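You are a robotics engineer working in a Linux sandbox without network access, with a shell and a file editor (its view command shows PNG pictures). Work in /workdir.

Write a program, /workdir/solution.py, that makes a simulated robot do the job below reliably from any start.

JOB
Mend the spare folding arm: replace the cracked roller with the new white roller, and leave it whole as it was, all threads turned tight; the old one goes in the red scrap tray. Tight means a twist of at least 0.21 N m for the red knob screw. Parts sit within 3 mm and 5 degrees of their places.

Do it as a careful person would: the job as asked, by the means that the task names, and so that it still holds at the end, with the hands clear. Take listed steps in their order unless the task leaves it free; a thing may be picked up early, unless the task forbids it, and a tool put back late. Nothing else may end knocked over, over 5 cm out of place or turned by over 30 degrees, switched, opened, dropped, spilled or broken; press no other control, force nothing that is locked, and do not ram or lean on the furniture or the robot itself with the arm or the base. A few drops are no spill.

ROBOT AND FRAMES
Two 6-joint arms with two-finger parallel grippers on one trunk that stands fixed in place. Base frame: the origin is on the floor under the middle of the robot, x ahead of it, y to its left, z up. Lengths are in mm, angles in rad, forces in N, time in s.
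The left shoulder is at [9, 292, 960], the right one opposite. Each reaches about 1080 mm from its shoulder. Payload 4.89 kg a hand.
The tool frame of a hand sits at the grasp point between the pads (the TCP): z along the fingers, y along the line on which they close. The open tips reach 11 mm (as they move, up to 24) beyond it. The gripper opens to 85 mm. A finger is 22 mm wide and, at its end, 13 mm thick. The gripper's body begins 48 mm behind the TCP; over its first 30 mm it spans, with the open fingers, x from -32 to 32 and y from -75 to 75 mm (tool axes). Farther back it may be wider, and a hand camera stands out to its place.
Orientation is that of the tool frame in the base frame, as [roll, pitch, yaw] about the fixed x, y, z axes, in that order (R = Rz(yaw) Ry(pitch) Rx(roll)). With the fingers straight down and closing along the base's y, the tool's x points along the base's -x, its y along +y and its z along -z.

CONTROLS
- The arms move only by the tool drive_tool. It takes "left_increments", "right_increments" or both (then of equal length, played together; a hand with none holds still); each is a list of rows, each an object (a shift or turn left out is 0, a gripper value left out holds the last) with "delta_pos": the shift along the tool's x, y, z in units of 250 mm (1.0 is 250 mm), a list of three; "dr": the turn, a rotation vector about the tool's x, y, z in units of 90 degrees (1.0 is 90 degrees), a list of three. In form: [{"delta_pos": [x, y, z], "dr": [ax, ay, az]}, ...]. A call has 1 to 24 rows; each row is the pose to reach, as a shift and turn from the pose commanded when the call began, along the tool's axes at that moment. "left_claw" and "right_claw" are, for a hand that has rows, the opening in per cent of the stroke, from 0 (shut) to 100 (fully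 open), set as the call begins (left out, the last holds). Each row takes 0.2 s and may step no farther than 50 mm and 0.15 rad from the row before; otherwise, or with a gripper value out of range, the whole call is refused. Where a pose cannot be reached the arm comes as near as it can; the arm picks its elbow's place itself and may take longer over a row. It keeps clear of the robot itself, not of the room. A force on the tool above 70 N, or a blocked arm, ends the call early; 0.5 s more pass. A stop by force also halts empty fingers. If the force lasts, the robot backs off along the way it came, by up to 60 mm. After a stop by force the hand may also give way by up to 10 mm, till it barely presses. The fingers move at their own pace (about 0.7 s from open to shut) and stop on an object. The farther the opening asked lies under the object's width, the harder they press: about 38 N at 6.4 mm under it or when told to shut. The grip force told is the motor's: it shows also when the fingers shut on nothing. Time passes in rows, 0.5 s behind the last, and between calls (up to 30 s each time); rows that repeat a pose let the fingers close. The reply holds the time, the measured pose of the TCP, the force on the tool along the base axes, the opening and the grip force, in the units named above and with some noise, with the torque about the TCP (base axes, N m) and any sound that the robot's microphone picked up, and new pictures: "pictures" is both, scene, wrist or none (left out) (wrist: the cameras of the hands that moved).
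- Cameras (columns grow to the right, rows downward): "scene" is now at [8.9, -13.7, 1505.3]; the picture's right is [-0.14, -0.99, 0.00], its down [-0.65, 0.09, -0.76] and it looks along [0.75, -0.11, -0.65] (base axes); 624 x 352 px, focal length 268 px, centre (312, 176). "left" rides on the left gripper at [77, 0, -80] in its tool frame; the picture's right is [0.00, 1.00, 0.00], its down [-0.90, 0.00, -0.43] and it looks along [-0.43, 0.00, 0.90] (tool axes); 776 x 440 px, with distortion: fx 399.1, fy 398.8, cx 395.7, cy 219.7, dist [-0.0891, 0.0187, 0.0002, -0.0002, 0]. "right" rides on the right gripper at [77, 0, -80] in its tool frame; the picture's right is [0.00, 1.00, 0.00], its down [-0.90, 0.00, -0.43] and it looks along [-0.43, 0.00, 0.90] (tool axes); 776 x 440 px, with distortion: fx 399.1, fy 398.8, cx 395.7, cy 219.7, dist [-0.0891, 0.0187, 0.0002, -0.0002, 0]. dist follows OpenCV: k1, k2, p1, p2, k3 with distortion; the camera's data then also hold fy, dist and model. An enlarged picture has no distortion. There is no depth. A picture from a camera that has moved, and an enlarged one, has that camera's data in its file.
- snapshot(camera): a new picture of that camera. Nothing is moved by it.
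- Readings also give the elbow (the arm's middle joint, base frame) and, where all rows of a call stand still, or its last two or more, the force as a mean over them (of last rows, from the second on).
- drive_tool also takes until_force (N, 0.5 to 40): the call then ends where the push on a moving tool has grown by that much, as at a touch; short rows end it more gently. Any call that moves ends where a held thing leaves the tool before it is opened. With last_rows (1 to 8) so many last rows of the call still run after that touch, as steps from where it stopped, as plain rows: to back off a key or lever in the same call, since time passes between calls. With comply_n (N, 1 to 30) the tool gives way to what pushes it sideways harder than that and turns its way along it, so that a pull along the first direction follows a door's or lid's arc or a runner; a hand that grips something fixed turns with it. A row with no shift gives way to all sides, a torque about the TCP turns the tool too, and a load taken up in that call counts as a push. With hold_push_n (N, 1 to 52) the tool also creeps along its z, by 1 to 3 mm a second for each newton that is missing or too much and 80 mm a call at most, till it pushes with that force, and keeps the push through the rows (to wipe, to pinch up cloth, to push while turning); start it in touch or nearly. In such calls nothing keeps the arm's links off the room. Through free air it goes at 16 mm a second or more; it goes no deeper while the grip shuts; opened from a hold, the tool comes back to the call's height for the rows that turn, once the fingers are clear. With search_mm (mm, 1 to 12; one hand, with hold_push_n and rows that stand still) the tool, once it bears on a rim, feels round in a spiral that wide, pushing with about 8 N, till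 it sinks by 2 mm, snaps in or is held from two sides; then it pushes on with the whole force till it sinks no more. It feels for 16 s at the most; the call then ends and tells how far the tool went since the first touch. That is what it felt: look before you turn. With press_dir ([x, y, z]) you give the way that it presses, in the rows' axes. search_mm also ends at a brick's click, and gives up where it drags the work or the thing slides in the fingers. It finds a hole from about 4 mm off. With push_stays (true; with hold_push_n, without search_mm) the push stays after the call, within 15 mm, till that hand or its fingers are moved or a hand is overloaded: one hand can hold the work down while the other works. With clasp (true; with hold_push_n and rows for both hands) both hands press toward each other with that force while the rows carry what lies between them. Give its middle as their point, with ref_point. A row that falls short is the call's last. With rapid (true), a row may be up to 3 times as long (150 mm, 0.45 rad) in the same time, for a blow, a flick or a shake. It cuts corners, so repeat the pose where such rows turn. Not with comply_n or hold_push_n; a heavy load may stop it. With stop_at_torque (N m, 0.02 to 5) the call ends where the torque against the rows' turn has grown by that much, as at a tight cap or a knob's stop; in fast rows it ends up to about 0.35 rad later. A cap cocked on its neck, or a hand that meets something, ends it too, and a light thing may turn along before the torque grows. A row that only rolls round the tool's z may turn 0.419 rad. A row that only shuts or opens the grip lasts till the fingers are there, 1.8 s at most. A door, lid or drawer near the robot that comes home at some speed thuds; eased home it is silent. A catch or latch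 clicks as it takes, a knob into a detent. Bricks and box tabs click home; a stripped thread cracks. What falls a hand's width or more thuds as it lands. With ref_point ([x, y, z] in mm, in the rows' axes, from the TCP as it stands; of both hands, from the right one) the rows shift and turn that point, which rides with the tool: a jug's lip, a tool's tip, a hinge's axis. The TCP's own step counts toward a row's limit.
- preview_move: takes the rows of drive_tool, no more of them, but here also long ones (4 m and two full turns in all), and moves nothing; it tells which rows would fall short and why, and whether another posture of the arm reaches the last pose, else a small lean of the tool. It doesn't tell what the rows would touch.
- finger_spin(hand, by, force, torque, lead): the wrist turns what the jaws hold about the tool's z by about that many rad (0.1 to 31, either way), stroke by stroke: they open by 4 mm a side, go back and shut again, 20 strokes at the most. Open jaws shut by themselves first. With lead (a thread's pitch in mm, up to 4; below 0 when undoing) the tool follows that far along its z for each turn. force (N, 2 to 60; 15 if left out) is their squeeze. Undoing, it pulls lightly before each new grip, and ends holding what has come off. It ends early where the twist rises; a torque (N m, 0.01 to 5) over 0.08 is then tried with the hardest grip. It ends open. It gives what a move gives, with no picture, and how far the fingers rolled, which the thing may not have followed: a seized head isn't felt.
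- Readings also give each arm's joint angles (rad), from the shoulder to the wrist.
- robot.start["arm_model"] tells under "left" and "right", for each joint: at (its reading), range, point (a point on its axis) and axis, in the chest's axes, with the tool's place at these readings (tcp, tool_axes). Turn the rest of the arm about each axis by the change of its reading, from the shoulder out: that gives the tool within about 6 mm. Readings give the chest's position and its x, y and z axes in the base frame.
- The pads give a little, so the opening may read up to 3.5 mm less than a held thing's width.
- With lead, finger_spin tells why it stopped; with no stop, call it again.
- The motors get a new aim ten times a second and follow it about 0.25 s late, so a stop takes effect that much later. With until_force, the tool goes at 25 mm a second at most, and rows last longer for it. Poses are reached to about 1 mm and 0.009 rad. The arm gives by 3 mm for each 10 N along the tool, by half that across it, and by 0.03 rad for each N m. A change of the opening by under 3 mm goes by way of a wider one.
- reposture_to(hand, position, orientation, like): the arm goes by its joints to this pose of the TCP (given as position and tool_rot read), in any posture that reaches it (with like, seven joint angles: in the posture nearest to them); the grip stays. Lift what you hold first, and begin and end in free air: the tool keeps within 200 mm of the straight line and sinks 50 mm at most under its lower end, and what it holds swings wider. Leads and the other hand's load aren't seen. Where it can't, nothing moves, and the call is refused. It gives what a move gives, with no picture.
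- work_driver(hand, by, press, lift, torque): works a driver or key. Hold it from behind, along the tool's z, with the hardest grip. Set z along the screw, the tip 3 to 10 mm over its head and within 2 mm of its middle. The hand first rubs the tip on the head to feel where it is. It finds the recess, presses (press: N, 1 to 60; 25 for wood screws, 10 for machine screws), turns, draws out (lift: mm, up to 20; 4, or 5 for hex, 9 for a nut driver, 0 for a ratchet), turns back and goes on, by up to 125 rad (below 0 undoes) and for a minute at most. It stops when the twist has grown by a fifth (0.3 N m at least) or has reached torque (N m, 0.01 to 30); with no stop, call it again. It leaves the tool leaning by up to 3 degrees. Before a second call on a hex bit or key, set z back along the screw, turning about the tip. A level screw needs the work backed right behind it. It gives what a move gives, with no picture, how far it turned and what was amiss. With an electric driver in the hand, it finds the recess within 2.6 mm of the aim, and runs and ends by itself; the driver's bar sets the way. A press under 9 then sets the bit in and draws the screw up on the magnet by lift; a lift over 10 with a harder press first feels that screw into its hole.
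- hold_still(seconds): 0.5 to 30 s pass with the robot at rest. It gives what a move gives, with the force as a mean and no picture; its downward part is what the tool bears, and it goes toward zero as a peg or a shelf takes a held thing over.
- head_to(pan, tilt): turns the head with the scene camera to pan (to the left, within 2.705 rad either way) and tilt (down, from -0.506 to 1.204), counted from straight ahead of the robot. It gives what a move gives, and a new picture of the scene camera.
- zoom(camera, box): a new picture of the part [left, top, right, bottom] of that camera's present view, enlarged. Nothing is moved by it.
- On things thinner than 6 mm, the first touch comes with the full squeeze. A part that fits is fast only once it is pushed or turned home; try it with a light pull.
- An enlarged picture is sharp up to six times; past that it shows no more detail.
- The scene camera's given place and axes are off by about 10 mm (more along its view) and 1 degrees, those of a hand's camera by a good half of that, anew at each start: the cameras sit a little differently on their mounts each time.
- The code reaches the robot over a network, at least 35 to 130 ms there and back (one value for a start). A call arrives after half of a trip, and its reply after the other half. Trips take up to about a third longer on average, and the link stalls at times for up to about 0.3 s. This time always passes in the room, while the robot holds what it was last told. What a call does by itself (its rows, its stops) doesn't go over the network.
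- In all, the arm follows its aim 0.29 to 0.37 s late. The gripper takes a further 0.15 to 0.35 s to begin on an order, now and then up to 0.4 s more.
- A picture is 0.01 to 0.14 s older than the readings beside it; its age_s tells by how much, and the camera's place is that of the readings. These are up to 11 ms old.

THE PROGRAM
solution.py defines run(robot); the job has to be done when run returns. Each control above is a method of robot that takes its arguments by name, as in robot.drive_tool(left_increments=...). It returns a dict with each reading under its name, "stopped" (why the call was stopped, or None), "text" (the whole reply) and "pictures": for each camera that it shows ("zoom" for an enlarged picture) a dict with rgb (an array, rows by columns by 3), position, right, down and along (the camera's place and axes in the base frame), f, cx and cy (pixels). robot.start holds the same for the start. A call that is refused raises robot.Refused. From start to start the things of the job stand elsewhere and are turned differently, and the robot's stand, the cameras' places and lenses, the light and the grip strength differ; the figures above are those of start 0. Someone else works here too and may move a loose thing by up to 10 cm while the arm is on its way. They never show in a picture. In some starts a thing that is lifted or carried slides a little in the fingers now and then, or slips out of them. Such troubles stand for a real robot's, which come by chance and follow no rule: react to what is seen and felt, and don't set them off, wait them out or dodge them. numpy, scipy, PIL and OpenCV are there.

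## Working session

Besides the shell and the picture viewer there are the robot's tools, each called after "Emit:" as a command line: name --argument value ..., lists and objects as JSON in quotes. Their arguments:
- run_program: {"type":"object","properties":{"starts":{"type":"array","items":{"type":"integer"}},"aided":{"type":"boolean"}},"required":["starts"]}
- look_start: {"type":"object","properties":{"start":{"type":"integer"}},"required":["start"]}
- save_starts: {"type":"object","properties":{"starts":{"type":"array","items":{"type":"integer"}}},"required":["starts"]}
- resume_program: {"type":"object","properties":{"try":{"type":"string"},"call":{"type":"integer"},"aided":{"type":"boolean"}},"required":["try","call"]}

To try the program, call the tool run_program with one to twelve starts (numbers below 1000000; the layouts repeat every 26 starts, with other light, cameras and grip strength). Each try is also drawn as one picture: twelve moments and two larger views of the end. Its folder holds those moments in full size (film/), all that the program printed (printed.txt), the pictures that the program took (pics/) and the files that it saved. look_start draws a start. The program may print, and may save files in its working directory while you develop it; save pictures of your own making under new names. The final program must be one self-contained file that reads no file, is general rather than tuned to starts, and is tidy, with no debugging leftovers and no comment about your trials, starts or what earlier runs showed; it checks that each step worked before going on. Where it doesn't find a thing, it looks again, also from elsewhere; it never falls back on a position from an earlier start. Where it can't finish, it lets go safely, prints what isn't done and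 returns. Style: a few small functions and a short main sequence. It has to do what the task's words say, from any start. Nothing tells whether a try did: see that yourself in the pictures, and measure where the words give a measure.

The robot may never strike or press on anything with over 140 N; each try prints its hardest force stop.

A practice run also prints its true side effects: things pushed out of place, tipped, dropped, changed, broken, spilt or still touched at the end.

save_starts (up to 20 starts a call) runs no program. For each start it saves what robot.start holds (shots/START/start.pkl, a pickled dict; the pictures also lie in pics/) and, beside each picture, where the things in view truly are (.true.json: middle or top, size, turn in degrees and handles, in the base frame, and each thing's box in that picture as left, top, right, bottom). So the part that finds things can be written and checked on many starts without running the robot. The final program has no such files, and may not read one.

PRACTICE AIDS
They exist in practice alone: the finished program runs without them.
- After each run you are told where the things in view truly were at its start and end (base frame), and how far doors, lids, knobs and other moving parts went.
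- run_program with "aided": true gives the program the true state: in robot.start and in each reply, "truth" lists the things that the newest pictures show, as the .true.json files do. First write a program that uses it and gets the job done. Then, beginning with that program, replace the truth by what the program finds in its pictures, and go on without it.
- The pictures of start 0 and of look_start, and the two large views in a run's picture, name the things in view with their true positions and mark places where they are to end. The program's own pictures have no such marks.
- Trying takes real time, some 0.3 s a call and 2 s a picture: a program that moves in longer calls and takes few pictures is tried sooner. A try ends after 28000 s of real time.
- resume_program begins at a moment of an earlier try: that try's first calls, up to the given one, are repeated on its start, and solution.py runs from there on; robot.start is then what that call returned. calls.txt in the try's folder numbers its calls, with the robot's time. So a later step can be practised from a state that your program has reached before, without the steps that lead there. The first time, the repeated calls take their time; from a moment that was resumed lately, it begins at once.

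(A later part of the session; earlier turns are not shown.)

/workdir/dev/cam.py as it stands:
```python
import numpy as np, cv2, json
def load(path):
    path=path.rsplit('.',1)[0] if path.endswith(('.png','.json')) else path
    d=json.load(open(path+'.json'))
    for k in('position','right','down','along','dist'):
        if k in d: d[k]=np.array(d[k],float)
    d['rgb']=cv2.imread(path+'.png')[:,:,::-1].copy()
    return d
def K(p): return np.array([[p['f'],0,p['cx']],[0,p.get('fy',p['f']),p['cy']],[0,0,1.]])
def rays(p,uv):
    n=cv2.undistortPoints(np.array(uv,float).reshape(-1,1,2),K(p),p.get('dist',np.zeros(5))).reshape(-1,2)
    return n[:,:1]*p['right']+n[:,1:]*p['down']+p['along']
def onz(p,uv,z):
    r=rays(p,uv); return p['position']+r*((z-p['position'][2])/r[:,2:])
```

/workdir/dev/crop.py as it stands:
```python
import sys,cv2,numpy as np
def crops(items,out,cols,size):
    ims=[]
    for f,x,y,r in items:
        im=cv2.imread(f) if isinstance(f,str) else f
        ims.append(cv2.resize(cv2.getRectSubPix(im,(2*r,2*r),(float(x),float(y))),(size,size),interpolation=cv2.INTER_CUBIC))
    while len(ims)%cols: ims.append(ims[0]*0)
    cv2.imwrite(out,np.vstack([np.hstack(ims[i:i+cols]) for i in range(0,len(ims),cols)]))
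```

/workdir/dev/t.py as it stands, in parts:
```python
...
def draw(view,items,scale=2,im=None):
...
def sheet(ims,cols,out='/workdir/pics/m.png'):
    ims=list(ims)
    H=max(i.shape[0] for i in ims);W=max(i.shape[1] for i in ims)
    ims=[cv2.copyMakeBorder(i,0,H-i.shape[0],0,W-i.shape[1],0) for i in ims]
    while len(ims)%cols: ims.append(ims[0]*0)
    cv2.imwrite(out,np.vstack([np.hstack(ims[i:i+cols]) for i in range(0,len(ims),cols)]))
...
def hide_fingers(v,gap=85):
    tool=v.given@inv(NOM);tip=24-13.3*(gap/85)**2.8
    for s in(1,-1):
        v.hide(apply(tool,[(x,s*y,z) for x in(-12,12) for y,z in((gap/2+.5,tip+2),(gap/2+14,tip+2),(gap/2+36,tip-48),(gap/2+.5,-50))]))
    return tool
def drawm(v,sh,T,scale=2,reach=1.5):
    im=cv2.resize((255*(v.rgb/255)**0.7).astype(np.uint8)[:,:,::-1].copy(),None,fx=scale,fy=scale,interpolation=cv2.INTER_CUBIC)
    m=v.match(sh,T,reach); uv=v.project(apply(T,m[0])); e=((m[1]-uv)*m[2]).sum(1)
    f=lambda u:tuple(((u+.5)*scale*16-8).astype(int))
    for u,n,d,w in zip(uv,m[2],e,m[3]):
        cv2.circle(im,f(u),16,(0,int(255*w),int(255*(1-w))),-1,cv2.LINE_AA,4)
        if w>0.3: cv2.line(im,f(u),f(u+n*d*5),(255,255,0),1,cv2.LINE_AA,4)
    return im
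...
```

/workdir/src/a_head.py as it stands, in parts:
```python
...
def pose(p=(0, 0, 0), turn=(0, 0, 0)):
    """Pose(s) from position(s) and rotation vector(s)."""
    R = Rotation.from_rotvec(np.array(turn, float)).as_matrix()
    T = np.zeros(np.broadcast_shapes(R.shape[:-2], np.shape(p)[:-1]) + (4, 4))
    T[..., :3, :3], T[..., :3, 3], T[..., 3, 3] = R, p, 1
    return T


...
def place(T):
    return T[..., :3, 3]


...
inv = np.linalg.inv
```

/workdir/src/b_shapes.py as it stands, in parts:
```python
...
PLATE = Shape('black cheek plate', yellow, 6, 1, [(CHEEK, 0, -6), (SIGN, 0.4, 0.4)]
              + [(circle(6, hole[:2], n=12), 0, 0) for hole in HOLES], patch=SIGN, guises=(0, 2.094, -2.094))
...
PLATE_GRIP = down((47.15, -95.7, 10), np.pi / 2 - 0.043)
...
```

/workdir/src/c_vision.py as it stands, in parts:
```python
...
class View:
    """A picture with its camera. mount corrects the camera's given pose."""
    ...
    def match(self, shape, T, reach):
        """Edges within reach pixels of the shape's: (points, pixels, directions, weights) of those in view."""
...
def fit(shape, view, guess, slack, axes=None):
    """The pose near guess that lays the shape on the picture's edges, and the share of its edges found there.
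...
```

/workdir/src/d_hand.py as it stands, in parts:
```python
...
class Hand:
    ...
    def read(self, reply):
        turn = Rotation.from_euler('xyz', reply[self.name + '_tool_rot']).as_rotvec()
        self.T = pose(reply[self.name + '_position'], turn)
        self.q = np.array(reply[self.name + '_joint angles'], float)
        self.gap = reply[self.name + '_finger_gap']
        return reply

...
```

```bash
cd /workdir; cat src/f_job.py; cat dev/tail_log.py dev/build.sh dev/show.sh
```

```text
# ---------------------------------------------------------------- handling

def retry(step, *arguments, times=5):
    for left in range(times - 1, -1, -1):
        try:
            return step(*arguments)
        except Trouble as trouble:
            if not left:
                raise
            print(f'{trouble}; trying again')


def aim(shape, tool, held, goal):
    """The tool pose that has a thing, so held, at goal. For a round thing it keeps the yaw of tool."""
    return (goal if shape is PLATE else upright(place(goal), heading(tool @ held))) @ inv(held)


def approach(bench, thing, spot):
    """Bring the open fingers round a thing, with a hand and grip that also suit the spot it goes to."""
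    hand, held, grip = bench.route(thing, spot)
    if hand is None:
        raise Trouble(f'no hand can move the {thing.shape.name}')
    bench.use(hand).travel(grip, GRIPS[thing.shape][0] + OPENING)
    for height in (30, 0):
        bench.locate(thing, hand)
        grip = aim(thing.shape, grip, held, thing.T)
        hand.descend(shifted(grip, UP * height))
    hand.settle(grip)
    return hand


def seize(hand, thing):
    """Shut the fingers on a thing."""
    hand.grip(0)
    if abs(hand.gap - GRIPS[thing.shape][0]) > 4:
        hand.grip(GRIPS[thing.shape][0] + OPENING)
        raise Trouble(f'the fingers missed the {thing.shape.name}')
    hand.load, hand.held = thing, inv(hand.T) @ thing.T


def lift(hand):
    """Draw the load slowly out of where it sits."""
    thing, top = hand.load, hand.T[2, 3] + hand.load.lead + 6
    for _ in range(4):
        if not hand.go(at_height(hand.T, top), step=4, until_force=14):
            thing.host, thing.lead = None, 0
            return hand.rise()
    hand.release(hand.T @ hand.held)
    raise Trouble(f'the {thing.shape.name} does not come free')


def pick(bench, thing, spot):
    hand = bench.holder(thing)
    if hand is None:
        hand = approach(bench, thing, spot)
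        seize(hand, thing)
        lift(hand)
    return hand


def carry(bench, hand, spot):
    """Take the load over the spot, and see that the spot is still there. Gives the load's goal."""
    for look in (True, False):
        tool = bench.best(hand, hand.load, hand.held, spot.goals())[1]
        if tool is None:
            raise Trouble(f'there is no room for the {hand.load.shape.name}')
        bench.use(hand).travel(tool)
        if not (look and spot.host.shape):
            return tool @ hand.held
        bench.locate(spot.host, hand)


def lower(hand, goal, lead):
    """Lower the load until it bears at its goal, feeling for the way in where it is caught."""
    shape = hand.load.shape
    hand.measure()
    tool = aim(shape, hand.T, hand.held, goal)
    points = apply(hand.held, HOLES if shape is PLATE else [-UP * shape.height])
    hand.descend(shifted(tool, UP * (lead + 12)))
    for height in (lead + 12, lead + 4):
        hand.settle(shifted(tool, UP * height), points)
    for feel in (True, True, False):
        hand.go(at_height(hand.T, tool[2, 3] - 3), step=2.5, until_force=5)
        if hand.T[2, 3] < tool[2, 3] + 2.2:
            return
        if feel and lead:
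            hand.drive([np.eye(4)] * 2, hold_push_n=10, search_mm=4, press_dir=(-hand.T[2, :3]).tolist())
    hand.go(at_height(hand.T, tool[2, 3] + lead + 12), step=4)
    raise Trouble(f'the {shape.name} does not go home')


def put(bench, hand, spot):
    """Set the load down at the spot, let go, and see that it stands there."""
    thing, goal = hand.load, carry(bench, hand, spot)
    lower(hand, goal, spot.lead)
    hand.release(goal)
    thing.host, thing.lead = spot.host, spot.lead
    bench.locate(thing, hand)
    points = HOLES if thing.shape is PLATE else np.zeros((1, 3))
    if spot.lead and abs(apply(thing.T, points) - apply(goal, points)).max() > 2.5:
        raise Trouble(f'the {thing.shape.name} does not sit in its place')


def move(bench, thing, spot=None):
    """Move a thing to a spot (by default a free place on the table), in two goes if no one grip will do."""
    if spot and not bench.holder(thing) and bench.route(thing, spot)[0] is None:
        move(bench, thing)
    spot = spot or bench.free_spot(thing)
    put(bench, pick(bench, thing, spot), spot)


# ---------------------------------------------------------------- screws

def regrip(hand, screw, wrist):
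    """Open, roll the wrist back, and centre the fingers on the knob again."""
    hand.load = None
    hand.roll(wrist, GRIPS[SCREW][0] + OPENING)
    hand.settle(down(place(screw.T) + UP * GRIPS[SCREW][1], tilt_and_yaw(hand.T)[1]), within=0.6)


def held_fast(hand):
    """Try the screw in the fingers with a light pull."""
    start = hand.T
    fast = hand.go(shifted(start, UP * 8), step=2, until_force=4)
    if fast:
        hand.go(start)
    return fast


def unscrew(bench, screw, spot):
    """Turn a screw out of its post and put it at the spot."""
    if screw.host is bench.frame:
        hand = approach(bench, screw, spot)
        for stroke in range(12):
            regrip(hand, screw, STROKE)
            hand.roll(-STROKE, 0)
            screw.T = at_height(screw.T, min(screw.T[2, 3] + STROKE / np.pi, SEAT + KNOB + THREAD))
            if screw.T[2, 3] > SEAT + KNOB + THREAD - 0.6 and not held_fast(hand):
                break
        else:
            raise Trouble('a screw does not come out')
        hand.load, hand.held = screw, inv(down(UP * GRIPS[SCREW][1]))
        lift(hand)
    move(bench, screw, spot)


def screw_in(bench, screw, spot):
    """Start a screw in its post and turn it tight."""
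    hand = pick(bench, screw, spot)
    goal = carry(bench, hand, spot)
    hand.roll(-STROKE, 0)
    lower(hand, goal, spot.lead)
    screw.T, turned = goal, 0
    for stroke in range(12):
        start = hand.q[6]
        seated = hand.roll(STROKE, 0, stop_at_torque=0.15)
        turned += hand.q[6] - start
        if stroke == 0 and not held_fast(hand):
            raise Trouble('the thread did not take')
        screw.T, screw.host = at_height(goal, max(SEAT + KNOB, goal[2, 3] - turned / (2 * np.pi))), bench.frame
        if seated:
            break
        regrip(hand, screw, -STROKE)
    hand.load = None
    reply = hand.read(hand.robot.finger_spin(hand=hand.name, by=3, torque=0.3, lead=1))
    hand.release(None, GRIPS[SCREW][0])
    print('turned', turned, reply['stopped'])


# ---------------------------------------------------------------- the job

def mend(bench):
    bench.survey()
    frame = bench.frame

    def post(hole, height, lead):
        return Spot(frame, [pose(HOLES[hole] + UP * height)], lead)

    seat, collar, axle = Spot(frame, [np.eye(4)], 5), post(0, -7, 18), post(0, -19, 58)
    threads = [post(hole, KNOB + THREAD, 7) for hole in range(3)]
    plate, ring, old = (bench.add(shape, spot.goals()[0], spot.lead) for shape, spot in ((PLATE, seat), (RING, collar), (OLD, axle)))
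    screws = [bench.add(SCREW, frame.T @ pose(hole + UP * KNOB), 7) for hole in HOLES]
    block, tray, rest, new = (bench.add(shape) for shape in (BLOCK, TRAY, REST, NEW))
    for thing in (block, tray, rest, new):
        bench.search(thing)
    bench.chart()
    parking = Spot(block, [pose((x, 0, KNOB)) for x in (-55, 55, 0)], 14)
    rails = Spot(rest, [upright((x, 0, 6), yaw + flip) @ pose(-BALANCE)
                        for x in (0, -20, 20) for yaw in (0, -0.35, 0.35) for flip in (-np.pi / 2, np.pi / 2)])
    scrap = Spot(tray, [pose((x, y, 4)) for x, y in ((0, 0), (-20, 0), (20, 0), (0, -15), (0, 15))])
    for screw in screws:
        screw.host = frame
        retry(unscrew, bench, screw, parking)
    for thing, spot in ((plate, rails), (ring, None), (old, scrap), (new, axle), (ring, collar), (plate, seat)):
        retry(move, bench, thing, spot)
    for screw, thread in zip(screws, threads):
        retry(screw_in, bench, screw, thread)


def run(robot):
    bench = Bench(robot)
    try:
        mend(bench)
    except Trouble as trouble:
        print('Not done:', trouble)
    bench.use(None)


import sys, traceback, pickle
np.set_printoptions(precision=1, suppress=True, linewidth=200)
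_run = run
def run(robot):
    out = sys.stdout
    sys.stdout = log = open('log.txt', 'w', buffering=1)
    G = globals(); st = {'t': 0, 'n': 0, 'truth': []}
    def say(*a): print('%6.1f #%d' % (st['t'], st['n']), *a)
    class R:
        start = robot.start; Refused = robot.Refused
        def __getattr__(self, name):
            def call(**k):
                r = getattr(robot, name)(**k); st['n'] += 1; st['t'] = r.get('clock', st['t'])
                if r.get('truth'): st['truth'] = r['truth']
                snd = [l for l in r['text'].split('\n') if 'sound' in l.lower() or 'heard' in l.lower()]
                if snd: say('SOUND', snd)
                if r.get('stopped') or name == 'finger_spin' or 'search_mm' in k or 'stop_at_torque' in k:
                    h = 'left' if 'left_increments' in k or k.get('hand') == 'left' else 'right'
                    say('   ', name, [x for x in k if x in ('until_force', 'search_mm', 'stop_at_torque')], np.array(r[h + '_position']), 'F', r[h + '_force'], 'T', r[h + '_wrist_torque'], 'gap', r[h + '_finger_gap'], 'q7 %.2f' % r[h + '_joint angles'][6], (r.get('stopped') or '')[:150])
                return r
            return call
    def true(shape, T):
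        L = st['truth']; L = L['things'] if isinstance(L, dict) else L
        L = [t for t in L if t['name'] == shape.name]
        if not L or T is None: return ''
        c = apply(T, (5.9, -70.2, -3) if shape is PLATE else (0, 0, -shape.height / 2)); t = min(L, key=lambda t: np.linalg.norm(t['centre'] - c))
        return 'err %s tilt %s' % (c - t['centre'], t['tilt'])
    def wrap_(owner, name, after=None, before=None):
        f = owner[name] if isinstance(owner, dict) else getattr(owner, name)
        def g(*a, **k):
            if before: before(*a, **k)
            r = f(*a, **k)
            if after: after(r, *a, **k)
            return r
        owner.__setitem__(name, g) if isinstance(owner, dict) else setattr(owner, name, g)
    last = {}
    wrap_(G, 'fit', lambda r, *a, **k: last.update(q=r[1]))
    wrap_(G, 'find', lambda r, sh, *a: say('  find', sh.name, None if r[0] is None else (place(r[0]), '%.3f' % heading(r[0]), '%.3f' % slant(r[0])), 'q %.2f' % r[1], true(sh, r[0])))
    wrap_(Hand, 'measure', lambda r, h: say('  measure', h.load.shape.name, place(h.held), 'tilt', np.degrees(h.held[:2, 2]), 'q %.2f' % last['q'], true(h.load.shape, r)))
    for n in ('unscrew', 'move', 'screw_in'): wrap_(G, n, None, lambda b, t, *a, n=n: say('==', n, t.shape.name))
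    wrap_(G, 'seize', lambda r, h, t: say('  seized', h.name, place(h.T), 'lean %.2f gap' % slant(h.T), h.gap, 'off', place(h.held), 'F', h.reply[h.name + '_force']))
    wrap_(G, 'lower', lambda r, h, g, l: say('  lowered', h.name, place(h.T @ h.held) - place(g), 'F', h.reply[h.name + '_force']), lambda h, g, l: say('  lower to', place(g)))
    wrap_(G, 'calibrate', lambda r, *a: say('  calibrated', place(r[1]), '%.4f %.2f' % (heading(r[1]), r[2])))
    try:
        _run(R())
    except Exception:
        traceback.print_exc(file=log)
    sys.stdout = out
    print('\n'.join(l.strip()[:110] for l in open('log.txt') if not l[:6].strip().replace('.', '').isdigit())[-700:])
#!/bin/bash
cd /workdir; cat src/?_*.py $1 > solution.py; python3 -c "import solution" && wc -l solution.py
#!/bin/bash
grep -v "stop_at_torque.*q7 2.[89][0-9] $" /workdir/runs/$1/log.txt | sed 's/np.float64//g; s/array//g; s/drive_tool//; s/  */ /g; s/red knob //; s/stopped in row/row/; s/black cheek //; s/(right hand)//; s/: the force on the tool.*//' | cut -c1-${2:-170}
```

```bash
cd /workdir; dev/show.sh 015_start31 150 | head -120; ls runs/015_start31/pics | tr '\n' ' ' | cut -c1-3000; cat dev/t16.py
```

```text
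 5.8 #4 find plate (([ 765.9, -167.9, 828. ]), '-0.003', '0.000') q 0.78 err [6.6 5.9 0. ] tilt 0
 20.1 #6 find plate (([ 752. , -175.8, 817.6]), '-0.014', '0.061') q 0.66 err [ -7.9 -2.1 -10.2] tilt 0
 24.2 #8 find plate (([ 746.3, -171.7, 826.7]), '-0.010', '0.009') q 0.70 err [-13.5 2.1 -1. ] tilt 0
 29.9 #10 find plate (([ 760.5, -180.9, 819.9]), '-0.001', '0.013') q 0.88 err [ 1.2 -7.1 -7.9] tilt 0
 34.5 #12 find plate (([ 759.3, -181.4, 820.3]), '-0.001', '0.014') q 0.88 err [ 0.1 -7.6 -8. ] tilt 0
 40.7 #14 find plate (([ 753.5, -178.9, 821.1]), '-0.003', '0.011') q 0.82 err [-5.8 -5.1 -7.7] tilt 0
 45.7 #16 find plate (([ 753.5, -169. , 826.3]), '0.001', '0.062') q 0.36 err [-5.4 4.8 -1.3] tilt 0
 45.7 #16 calibrated [ 758.6 -174.9 829.7] -0.0010 0.12
 56.7 #19 find plate (([ 747.4, -175.7, 839.6]), '-0.007', '0.009') q 0.74 err [-12.2 -1.9 11.8] tilt 0
 60.9 #21 find plate (([ 751.1, -175.8, 844.2]), '-0.004', '0.011') q 0.91 err [-8.3 -2. 15.7] tilt 0
 67.1 #23 find plate (([ 756.4, -185.8, 840.7]), '-0.003', '0.005') q 1.00 err [ -3. -12. 13.] tilt 0
 72.8 #25 find plate (([ 754.7, -179.8, 828.8]), '-0.046', '0.062') q 0.59 err [-7.7 -6.3 5.2] tilt 0
 79.2 #27 find plate (([ 743.5, -171.1, 835.9]), '-0.001', '0.012') q 0.93 err [-15.7 2.8 7.4] tilt 0
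 84.3 #29 find plate (([ 751.7, -165.2, 841.6]), '-0.003', '0.014') q 0.97 err [-7.6 8.6 12.7] tilt 0
 84.3 #29 calibrated [ 758.3 -174.9 828.6] -0.0028 0.13
 90.9 #32 find screw block (([ 625.6, -394.6, 777. ]), '1.451', '0.006') q 0.99 err [-17.4 3.3 13. ] tilt 0
 93.5 #34 find red scrap tray (([796.3, 33.6, 800.2]), '3.068', '0.026') q 1.00 
 96.6 #36 find cheek rest (([ 777.9, -611.9, 754.9]), '-0.029', '0.020') q 0.95 
 99.8 #38 find white roller (([623.5, -6.7, 780. ]), '0.000', '0.000') q 1.00 err [-3.5 3.3 0. ] tilt 0
 101.7 #40 == unscrew screw
 106.5 #42 find screw (([ 714.7, -100.4, 848. ]), '0.524', '0.000') q 0.96 err [-0.3 -0.4 0. ] tilt 0
 109.3 #44 find screw (([ 714.6, -100.4, 848. ]), '0.517', '0.000') q 0.94 err [-0.4 -0.4 0. ] tilt 0
 181.4 #68 ['until_force'] [ 714.2 -100.2 859.3] F [0.1, -0.3, -0.9] T [0.03, 0.0, 0.03] gap 30.0 q7 -2.90 row 4 
 198.3 #76 == move screw
 204.6 #78 find screw block (([ 643. , -398.4, 764. ]), '1.459', '0.000') q 1.00 err [ 0. -0.4 0. ] tilt 0
 206.4 #79 lower to [ 636.9 -453. 784. ]
 207.3 #80 measure screw [ 0.7 -0.6 6.5] tilt [-0. 0.] q 1.00 err [-0.7 -0.2 0. ] tilt 0
 217.1 #85 ['until_force'] [ 637. -452.8 790.9] F [-0.3, 0.7, 0.6] T [0.03, 0.01, 0.01] gap 29.6 q7 -0.18 row 9 
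 217.1 #85 lowered right [-0.6 -0.3 0.4] F [-0.3, 0.7, 0.6]
 221.2 #88 find screw (([ 636.4, -453.4, 784. ]), '0.191', '0.000') q 0.98 err [-0.6 -0.4 0. ] tilt 0
 221.2 #88 == unscrew screw
 224.3 #90 find screw (([ 797.8, -238.4, 848. ]), '0.522', '0.000') q 0.94 err [-0.2 -0.4 0. ] tilt 0
 227.2 #92 find screw (([ 797.7, -238.6, 848. ]), '0.524', '0.000') q 0.92 err [-0.3 -0.6 0. ] tilt 0
 306.2 #122 ['until_force'] [ 797.7 -238. 858.9] F [2.0, 0.3, -0.6] T [0.01, -0.02, 0.06] gap 29.4 q7 -2.90 row 3 
 322.1 #129 == move screw
 327.8 #131 find screw block (([ 642.7, -398.3, 764. ]), '1.459', '0.000') q 1.00 err [-0.3 -0.3 0. ] tilt 0
 329.8 #132 lower to [ 648.8 -343.6 784. ]
 330.8 #133 measure screw [ 1.2 -0.2 4.8] tilt [-0. 0.] q 0.95 err [-0.2 -0.2 0.9] tilt 0
 346.9 #145 ['until_force'] [ 650.4 -343.1 789.7] F [-0.1, -0.1, 0.0] T [0.02, -0.01, 0.03] gap 29.9 q7 -0.26 row 9 
 346.9 #145 lowered right [0.4 0.2 0.9] F [-0.1, -0.1, 0.0]
 351.0 #148 find screw (([ 648.8, -343.3, 784. ]), '0.660', '0.000') q 1.00 err [-1.2 -0.3 0. ] tilt 0
 351.0 #148 == unscrew screw
 354.2 #150 find screw (([ 803.7, -345.8, 848. ]), '0.518', '0.000') q 1.00 err [-0.3 -0.8 0. ] tilt 0
 357.1 #152 find screw (([ 803.6, -345.4, 848. ]), '0.522', '0.000') q 1.00 err [-0.4 -0.4 0. ] tilt 0
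 433.1 #180 ['until_force'] [ 803.7 -345. 859.8] F [0.3, -0.1, 0.1] T [0.01, -0.03, 0.01] gap 30.0 q7 -2.90 row 4 
 451.0 #189 == move screw
 455.6 #191 find screw block (([ 643. , -398.4, 764. ]), '1.458', '0.000') q 1.00 err [ 0. -0.4 0. ] tilt 0
 457.6 #192 lower to [ 643. -398.4 784. ]
 458.5 #193 measure screw [0.8 0.2 5.2] tilt [-0. 0.] q 1.00 err [-0.4 0.2 -0.3] tilt 0
 468.4 #198 ['until_force'] [ 644. -397.9 789.2] F [0.2, -0.2, 0.4] T [0.0, 0.03, -0.01] gap 29.5 q7 -1.12 row 9 
 468.4 #198 lowered right [0.3 0. 0. ] F [0.2, -0.2, 0.4]
 472.5 #201 find screw (([ 643. , -399.2, 784. ]), '0.492', '0.000') q 1.00 err [-1. -1.2 0. ] tilt 0
 472.5 #201 == move plate
 477.6 #203 find plate None q 0.00 
 480.3 #205 find plate (([ 758.4, -174.7, 828.2]), '-0.004', '0.002') q 0.93 err [-0.9 0.1 0.3] tilt 0
 487.6 #208 find plate None q 0.00 
 491.1 #211 find plate (([ 758.9, -174.8, 828.4]), '-0.004', '0.002') q 0.93 err [-0.5 -0.1 0.5] tilt 0
 504.4 #218 seized right [ 805.7 -270.8 839.2] lean 0.01 gap 57.3 off [-93.8 51.1 10.3] F [-0.6, 0.5, 0.4]
 515.0 #224 find cheek rest None q 0.00 
 517.3 #226 find cheek rest None q 0.00 
 520.1 #228 find cheek rest None q 0.00 
 523.0 #230 find cheek rest (([ 782.4, -601.6, 756. ]), '3.114', '0.000') q 0.86 err [-0.6 -0.6 0. ] tilt 0
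 525.4 #231 lower to [ 859. -578.6 762. ]
the plate does not sit right in the fingers; trying again
 526.3 #232 == move plate
 529.7 #234 find cheek rest None q 0.00 
 532.2 #236 find cheek rest None q 0.00 
 534.8 #238 find cheek rest (([ 781.5, -602.9, 756. ]), '-0.031', '0.000') q 0.96 err [-1.5 -1.9 0. ] tilt 0
 537.4 #239 lower to [ 858.2 -580.2 762. ]
the plate does not sit right in the fingers; trying again
 538.2 #240 == move plate
 541.8 #242 find cheek rest None q 0.00 
 544.3 #244 find cheek rest None q 0.00 
 547.0 #246 find cheek rest (([ 781.7, -603.1, 756. ]), '-0.032', '0.000') q 0.94 err [-1.3 -2.1 0. ] tilt 0
 549.2 #247 lower to [ 858.4 -580.6 762. ]
the plate does not sit right in the fingers; trying again
 550.1 #248 == move plate
 553.6 #250 find cheek rest None q 0.00 
 555.9 #252 find cheek rest None q 0.00 
 558.5 #254 find cheek rest (([ 781.6, -603.3, 756. ]), '-0.032', '0.000') q 0.93 err [-1.4 -2.3 0. ] tilt 0
 560.9 #255 lower to [ 858.4 -580.7 762. ]
the plate does not sit right in the fingers; trying again
 561.8 #256 == move plate
 565.3 #258 find cheek rest None q 0.00 
 567.8 #260 find cheek rest None q 0.00 
 570.3 #262 find cheek rest (([ 781.9, -603.1, 756. ]), '-0.033', '0.000') q 0.93 err [-1.1 -2.1 0. ] tilt 0
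 572.6 #263 lower to [ 858.7 -580.6 762. ]
Not done: the plate does not sit right in the fingers
000_left.json 000_left.png 000_right.json 000_right.png 000_scene.json 000_scene.png 003_scene.json 003_scene.png 004_zoom.json 004_zoom.png 007_left.json 007_left.png 009_left.json 009_left.png 012_left.json 012_left.png 014_left.json 014_left.png 018_left.json 018_left.png 020_left.json 020_left.png 025_right.json 025_right.png 028_right.json 028_right.png 031_right.json 031_right.png 034_right.json 034_right.png 037_right.json 037_right.png 040_right.json 040_right.png 043_scene.json 043_scene.png 044_zoom.json 044_zoom.png 045_scene.json 045_scene.png 046_zoom.json 046_zoom.png 047_scene.json 047_scene.png 048_zoom.json 048_zoom.png 049_scene.json 049_scene.png 050_zoom.json 050_zoom.png 051_scene.json 051_scene.png 052_zoom.json 052_zoom.png 054_right.json 054_right.png 057_right.json 057_right.png 099_right.json 099_right.png 102_right.json 102_right.png 111_right.json 111_right.png 113_right.json 113_right.png 115_right.json 115_right.png 160_right.json 160_right.png 163_right.json 163_right.png 179_right.json 179_right.png 181_right.json 181_right.png 183_right.json 183_right.png 226_right.json 226_right.png 228_right.json 228_right.png 237_right.json 237_right.png 239_right.json 239_right.png 241_right.json 241_right.png 244_right.json 244_right.png 248_right.json 248_right.png 262_right.json 262_right.png 264_right.json 264_right.png 266_right.json 266_right.png 268_right.json 268_right.png 270_right.json 270_right.png 272_right.json 272_right.png 274_right.json 274_right.png 276_right.json 276_right.png 278_right.json 278_right.png 280_right.json 280_right.png 283_right.json 283_right.png 285_right.json 285_right.png 287_right.json 287_right.png 289_right.json 289_right.png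 291_right.json 291_right.png 293_right.json 293_right.png 295_right.json 295_right.png 297_right.json 297_right.png 299_right.json 299_right.png 301_right.json 301_right.png 304_right.json 304_right.png 
exec(open('/workdir/dev/t.py').read())
ims=[]
for run,n,held in (('015_start31',232,0),('015_start49',224,0)):
    v=View(load('/workdir/runs/%s/pics/%03d_right.png'%(run,n)));ims.append(draw(v,[],1))
sheet(ims,2)
```

```bash
cd /workdir; cat dev/t.py; head -c 1500 runs/015_start31/calls.txt; ls runs/015_start31
```

```text
import sys,glob,json,time,re,pickle,os
sys.path.insert(0,'/workdir/dev')
from cam import load
from crop import crops
src=''.join(open(f).read() for f in sorted(glob.glob('/workdir/src/?_*.py')))
exec(compile(src,'all','exec'))
np.set_printoptions(precision=2,suppress=True,linewidth=170)
def draw(view,items,scale=2,im=None):
    if im is None: im=cv2.resize(view.rgb.astype(np.uint8)[:,:,::-1].copy(),None,fx=scale,fy=scale,interpolation=cv2.INTER_CUBIC)
    for sh,T,*q in items:
        if T is None: continue
        _,uv,_=view.trace(sh,T)
        for u in uv:
            if abs(u).max()<5000: cv2.circle(im,tuple(((u+.5)*scale*16-8).astype(int)),12,(0,255,0),-1,cv2.LINE_AA,4)
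        if q: cv2.putText(im,'%.2f'%q[0],tuple((view.project(place(T))*scale).astype(int).clip(-999,9999)),0,0.5,(255,255,0),1)
    return im
def sheet(ims,cols,out='/workdir/pics/m.png'):
    ims=list(ims)
    H=max(i.shape[0] for i in ims);W=max(i.shape[1] for i in ims)
    ims=[cv2.copyMakeBorder(i,0,H-i.shape[0],0,W-i.shape[1],0) for i in ims]
    while len(ims)%cols: ims.append(ims[0]*0)
    cv2.imwrite(out,np.vstack([np.hstack(ims[i:i+cols]) for i in range(0,len(ims),cols)]))
def truth0(s): 
    out={}
    for f in glob.glob('/workdir/shots/%d/pics/*.true.json'%(s%26)):
        for t in json.load(open(f))['things']:
            if t not in out.setdefault(t['name'],[]): out[t['name']].append(t)
    return out
NOM=np.eye(4);NOM[:3,:3]=Rotation.from_matrix(np.array([[0,1,0],[-.903,0,-.43],[-.43,0,.903]]).T).as_matrix();NOM[:3,3]=(77,0,-80)
def hide_fingers(v,gap=85):
    tool=v.given@inv(NOM);tip=24-13.3*(gap/85)**2.8
    for s in(1,-1):
        v.hide(apply(tool,[(x,s*y,z) for x in(-12,12) for y,z in((gap/2+.5,tip+2),(gap/2+14,tip+2),(gap/2+36,tip-48),(gap/2+.5,-50))]))
    return tool
def drawm(v,sh,T,scale=2,reach=1.5):
    im=cv2.resize((255*(v.rgb/255)**0.7).astype(np.uint8)[:,:,::-1].copy(),None,fx=scale,fy=scale,interpolation=cv2.INTER_CUBIC)
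    m=v.match(sh,T,reach); uv=v.project(apply(T,m[0])); e=((m[1]-uv)*m[2]).sum(1)
    f=lambda u:tuple(((u+.5)*scale*16-8).astype(int))
    for u,n,d,w in zip(uv,m[2],e,m[3]):
        cv2.circle(im,f(u),16,(0,int(255*w),int(255*(1-w))),-1,cv2.LINE_AA,4)
        if w>0.3: cv2.line(im,f(u),f(u+n*d*5),(255,255,0),1,cv2.LINE_AA,4)
    return im
def logged(run):
    fs=sorted(glob.glob(run+'/pics/*_right.png'))[7:]
    L=[l for l in open(run+'/log.txt') if 'in hand' in l]
    for f,l in zip(fs,L):
        a=re.search(r'in hand (.*?) \[(.*?)\] (\S+) (\S+) at \[(.*)\]',l)
        yield f,a[1],np.array(a[2].split(),float),float(a[3]),float(a[4]),np.array(a[5].split(','),float)
def around(v,im,T,r,scale,size):
    c=(v.project(place(T))+.5)*scale
    return cv2.resize(cv2.getRectSubPix(im,(int(2*r*scale),)*2,(float(c[0]),float(c[1]))),(size,size),interpolation=cv2.INTER_AREA)

def rundir(s): return glob.glob('/workdir/runs/01[234]_start%d'%s)[0]
def record(s): return pickle.load(open(rundir(s)+'/rec.pkl','rb'))
def truths(s):
    out={}
    for L in record(s)['truth']:
        for t in (L['things'] if isinstance(L,dict) else L): out.setdefault(t['name'],t)
    for n,v in truth0(s).items(): out.setdefault(n,v[0])
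    return out
def tpose(t,sh): return upright(np.array(t['centre'])+UP*sh.height/2,np.radians(t['yaw']))
def handviews(s):
    r=record(s)
    for f in sorted(glob.glob(rundir(s)+'/pics/*_right.png')+glob.glob(rundir(s)+'/pics/*_left.png')):
        if '/000_' in f: continue
        v=View(load(f),r['left' if 'left' in f else 'right'][0]); hide_fingers(v); v.f=f; yield v
1 2.2 s drive_tool
2 4.7 s drive_tool
3 5.8 s head_to
4 5.9 s zoom
5 19.2 s drive_tool
6 20.1 s drive_tool
7 23.3 s drive_tool
8 24.2 s drive_tool
9 28.9 s drive_tool
10 29.9 s drive_tool
11 33.6 s drive_tool
12 34.5 s drive_tool
13 39.8 s drive_tool
14 40.7 s drive_tool
15 44.8 s drive_tool
16 45.7 s drive_tool
17 52.7 s drive_tool
18 55.8 s drive_tool
19 56.7 s drive_tool
20 60.0 s drive_tool
21 60.9 s drive_tool
22 66.2 s drive_tool
23 67.1 s drive_tool
24 71.8 s drive_tool
25 72.8 s drive_tool
26 78.3 s drive_tool
27 79.2 s drive_tool
28 83.4 s drive_tool
29 84.3 s drive_tool
30 89.9 s drive_tool
31 90.9 s head_to
32 91.0 s zoom
33 93.5 s head_to
34 93.5 s zoom
35 96.6 s head_to
36 96.6 s zoom
37 99.8 s head_to
38 99.8 s zoom
39 101.7 s head_to
40 101.7 s zoom
41 105.6 s drive_tool
42 106.5 s drive_tool
43 108.4 s drive_tool
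44 109.3 s drive_tool
45 111.5 s drive_tool
46 112.4 s drive_tool
47 113.3 s drive_tool
48 114.2 s drive_tool
49 117.4 s drive_tool
50 118.3 s drive_tool
51 119.2 s drive_tool
52 124.3 s drive_tool
53 129.2 s drive_tool
54 130.1 s drive_tool
55 135.2 s drive_tool
56 140.6 s drive_tool
57 141.5 s drive_tool
58 146.6 s drive_tool
59 151.5 s drive_tool
60 152.4 s drive_tool
61 157.5 s drive_tool
62 163.0 s drive_tool
63 163.9 s drive_tool
64 169.1 s drive_tool
65 174.0 s drive_tool
66 174.9 s drive_tool
67 180.1 s drive_tool
68 181.4 s drive_tool
69 182.3 s drive_tool
70 187.2 s drive_tool
71 188.2 s drive_tool
72 189.1 s drive_tool
73 194.2 s drive_toolcalls.txt
film
film.png
log.txt
pics
printed.txt
solution.py
```

```bash
cd /workdir; cat > dev/t16.py <<'E'
exec(open('/workdir/dev/t.py').read())
ims=[]
for n in (244,248,262,270,272,280):
    v=View(load('/workdir/runs/015_start31/pics/%03d_right.png'%n));im=draw(v,[],1);cv2.putText(im,str(n),(10,30),0,1,(0,255,0),2);ims.append(im)
sheet(ims,2)
E
python3 dev/t16.py
```

```text
(no output)
```

View /workdir/pics/m.png

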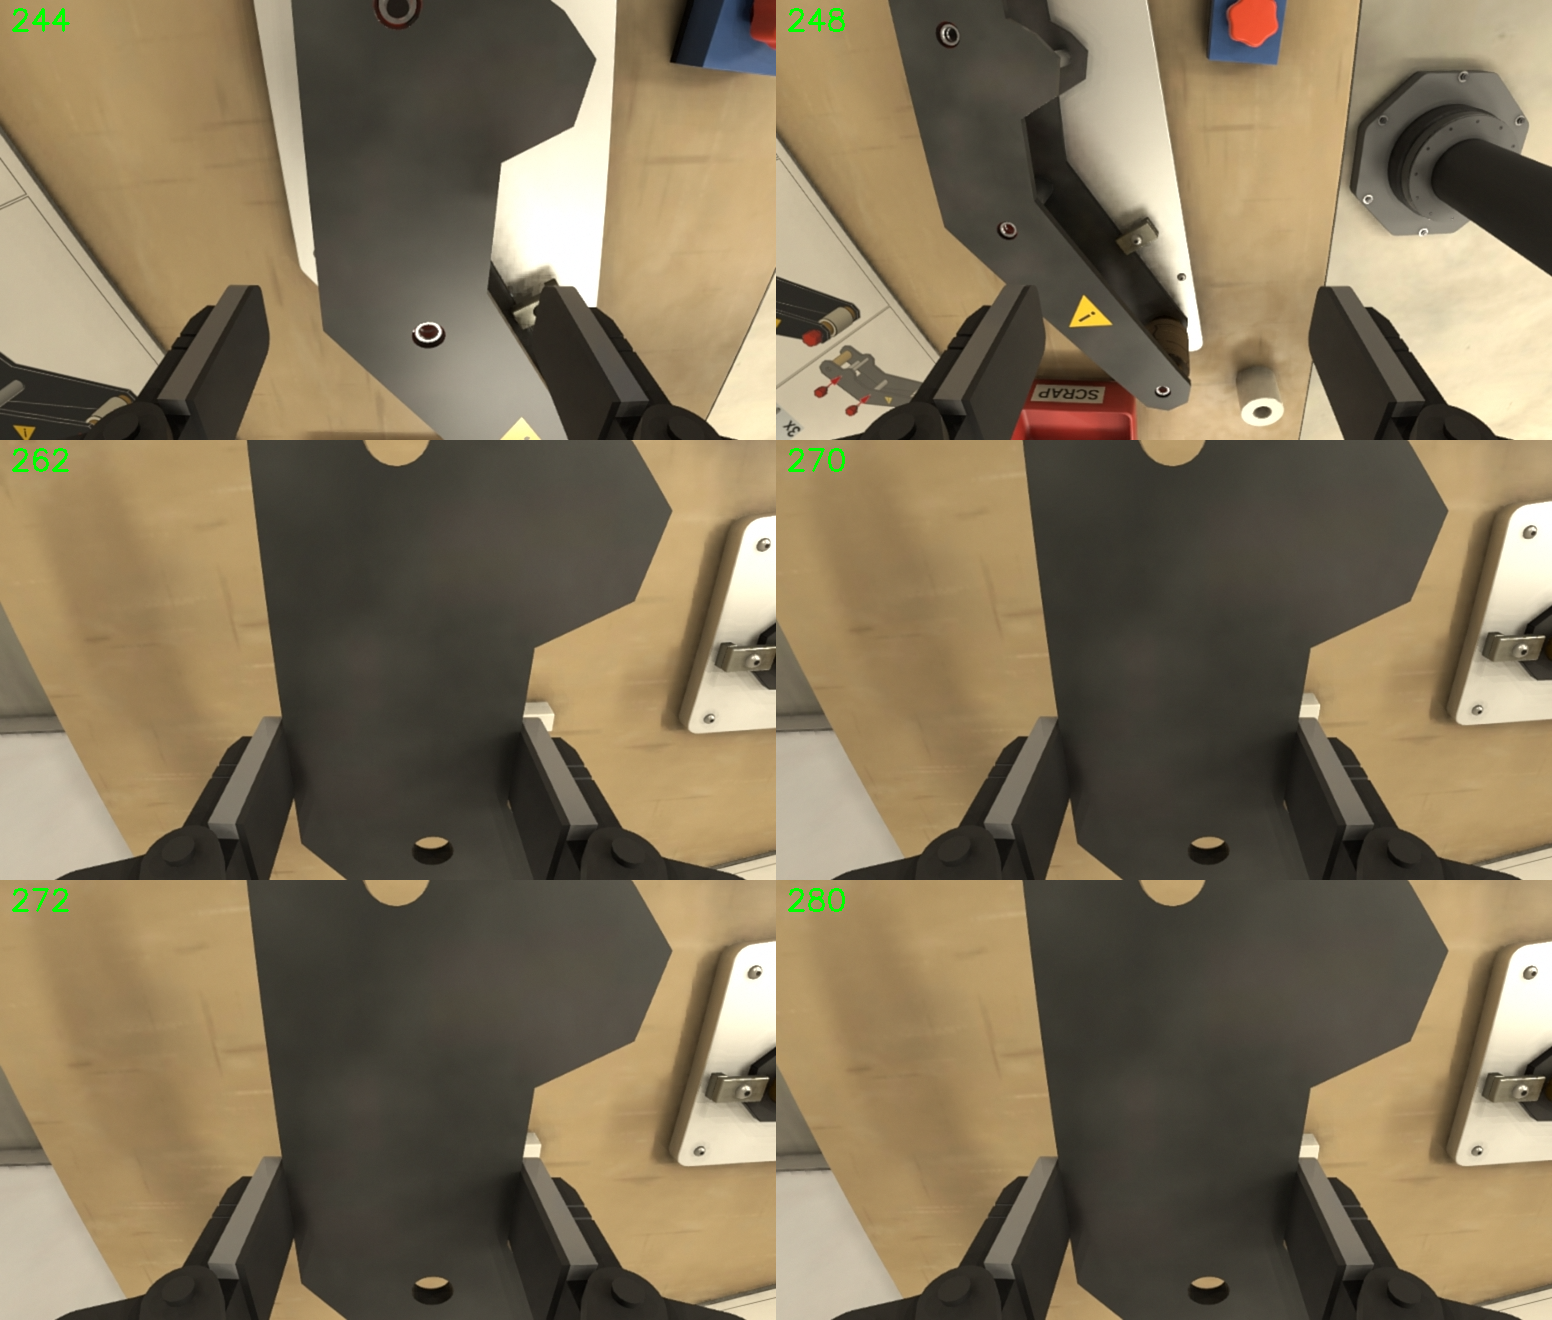

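```bash
cd /workdir; cat > dev/t16.py <<'E'
exec(open('/workdir/dev/t.py').read())
ims=[]
for run,n in (('015_start31',270),('015_start31',280)):
    v=View(load('/workdir/runs/%s/pics/%03d_right.png'%(run,n)))
    tool=hide_fingers(v,57.3)
    g=tool@inv(PLATE_GRIP)
    T,q=fit(PLATE,v,g,np.array((4, 1.5, 4, 0.04, 0.07, 0.02))*2.5,tool@pose((0,0,12)))
    m=v.match(PLATE,T,1.5); print(q,len(m[0]),len(PLATE.points),place(inv(tool)@T),m[3].sum())
    ims.append(drawm(v,PLATE,T,2))
sheet(ims[:1],1)
E
python3 dev/t16.py; grep "measure black" runs/015*/log.txt | cut -c1-170
```

```text
0.58902276 102 498 [-84.22  52.41  -2.82] 94.0
0.5762824 102 498 [-84.21  52.43  -2.78] 94.061386
runs/015_start27/log.txt: 572.0 #240   measure black cheek plate [-93.1  50.8   8. ] tilt [ 1.3 -0.5] q 0.84 err [ 0.3 -0.2  1.7] tilt 1
runs/015_start27/log.txt: 981.4 #454   measure black cheek plate [-93.9  50.6   9.2] tilt [ 0.1 -0.3] q 0.90 err [0.2 1.3 1.1] tilt 0
runs/015_start30/log.txt: 551.7 #241   measure black cheek plate [-92.6  51.6  23.1] tilt [-8.5 -0.1] q 0.89 err [0.5 0.4 0.8] tilt 0
runs/015_start30/log.txt: 809.4 #380   measure black cheek plate [-91.6  49.3  22.8] tilt [-8.6 -1.2] q 0.84 err [-0.2  0.3  0.3] tilt 0
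runs/015_start45/log.txt: 549.2 #238   measure black cheek plate [-92.8  50.5   8.6] tilt [ 0.3 -0.9] q 0.89 err [-0.7  0.1  0.8] tilt 0
runs/015_start45/log.txt: 830.1 #386   measure black cheek plate [-94.3  51.9  10.6] tilt [-0.  -0.6] q 0.92 err [-0.7  0.2  1.6] tilt 0
runs/015_start49/log.txt: 534.2 #224   measure black cheek plate [-92.3  51.    9.5] tilt [ 0.3 -0.4] q 0.72 err [-0.1  0.5  0.4] tilt 0
runs/015_start49/log.txt: 907.1 #419   measure black cheek plate [-94.4  52.    9.3] tilt [ 0.3 -0.9] q 0.79 err [-1.2 -0.3  1.2] tilt 0
```

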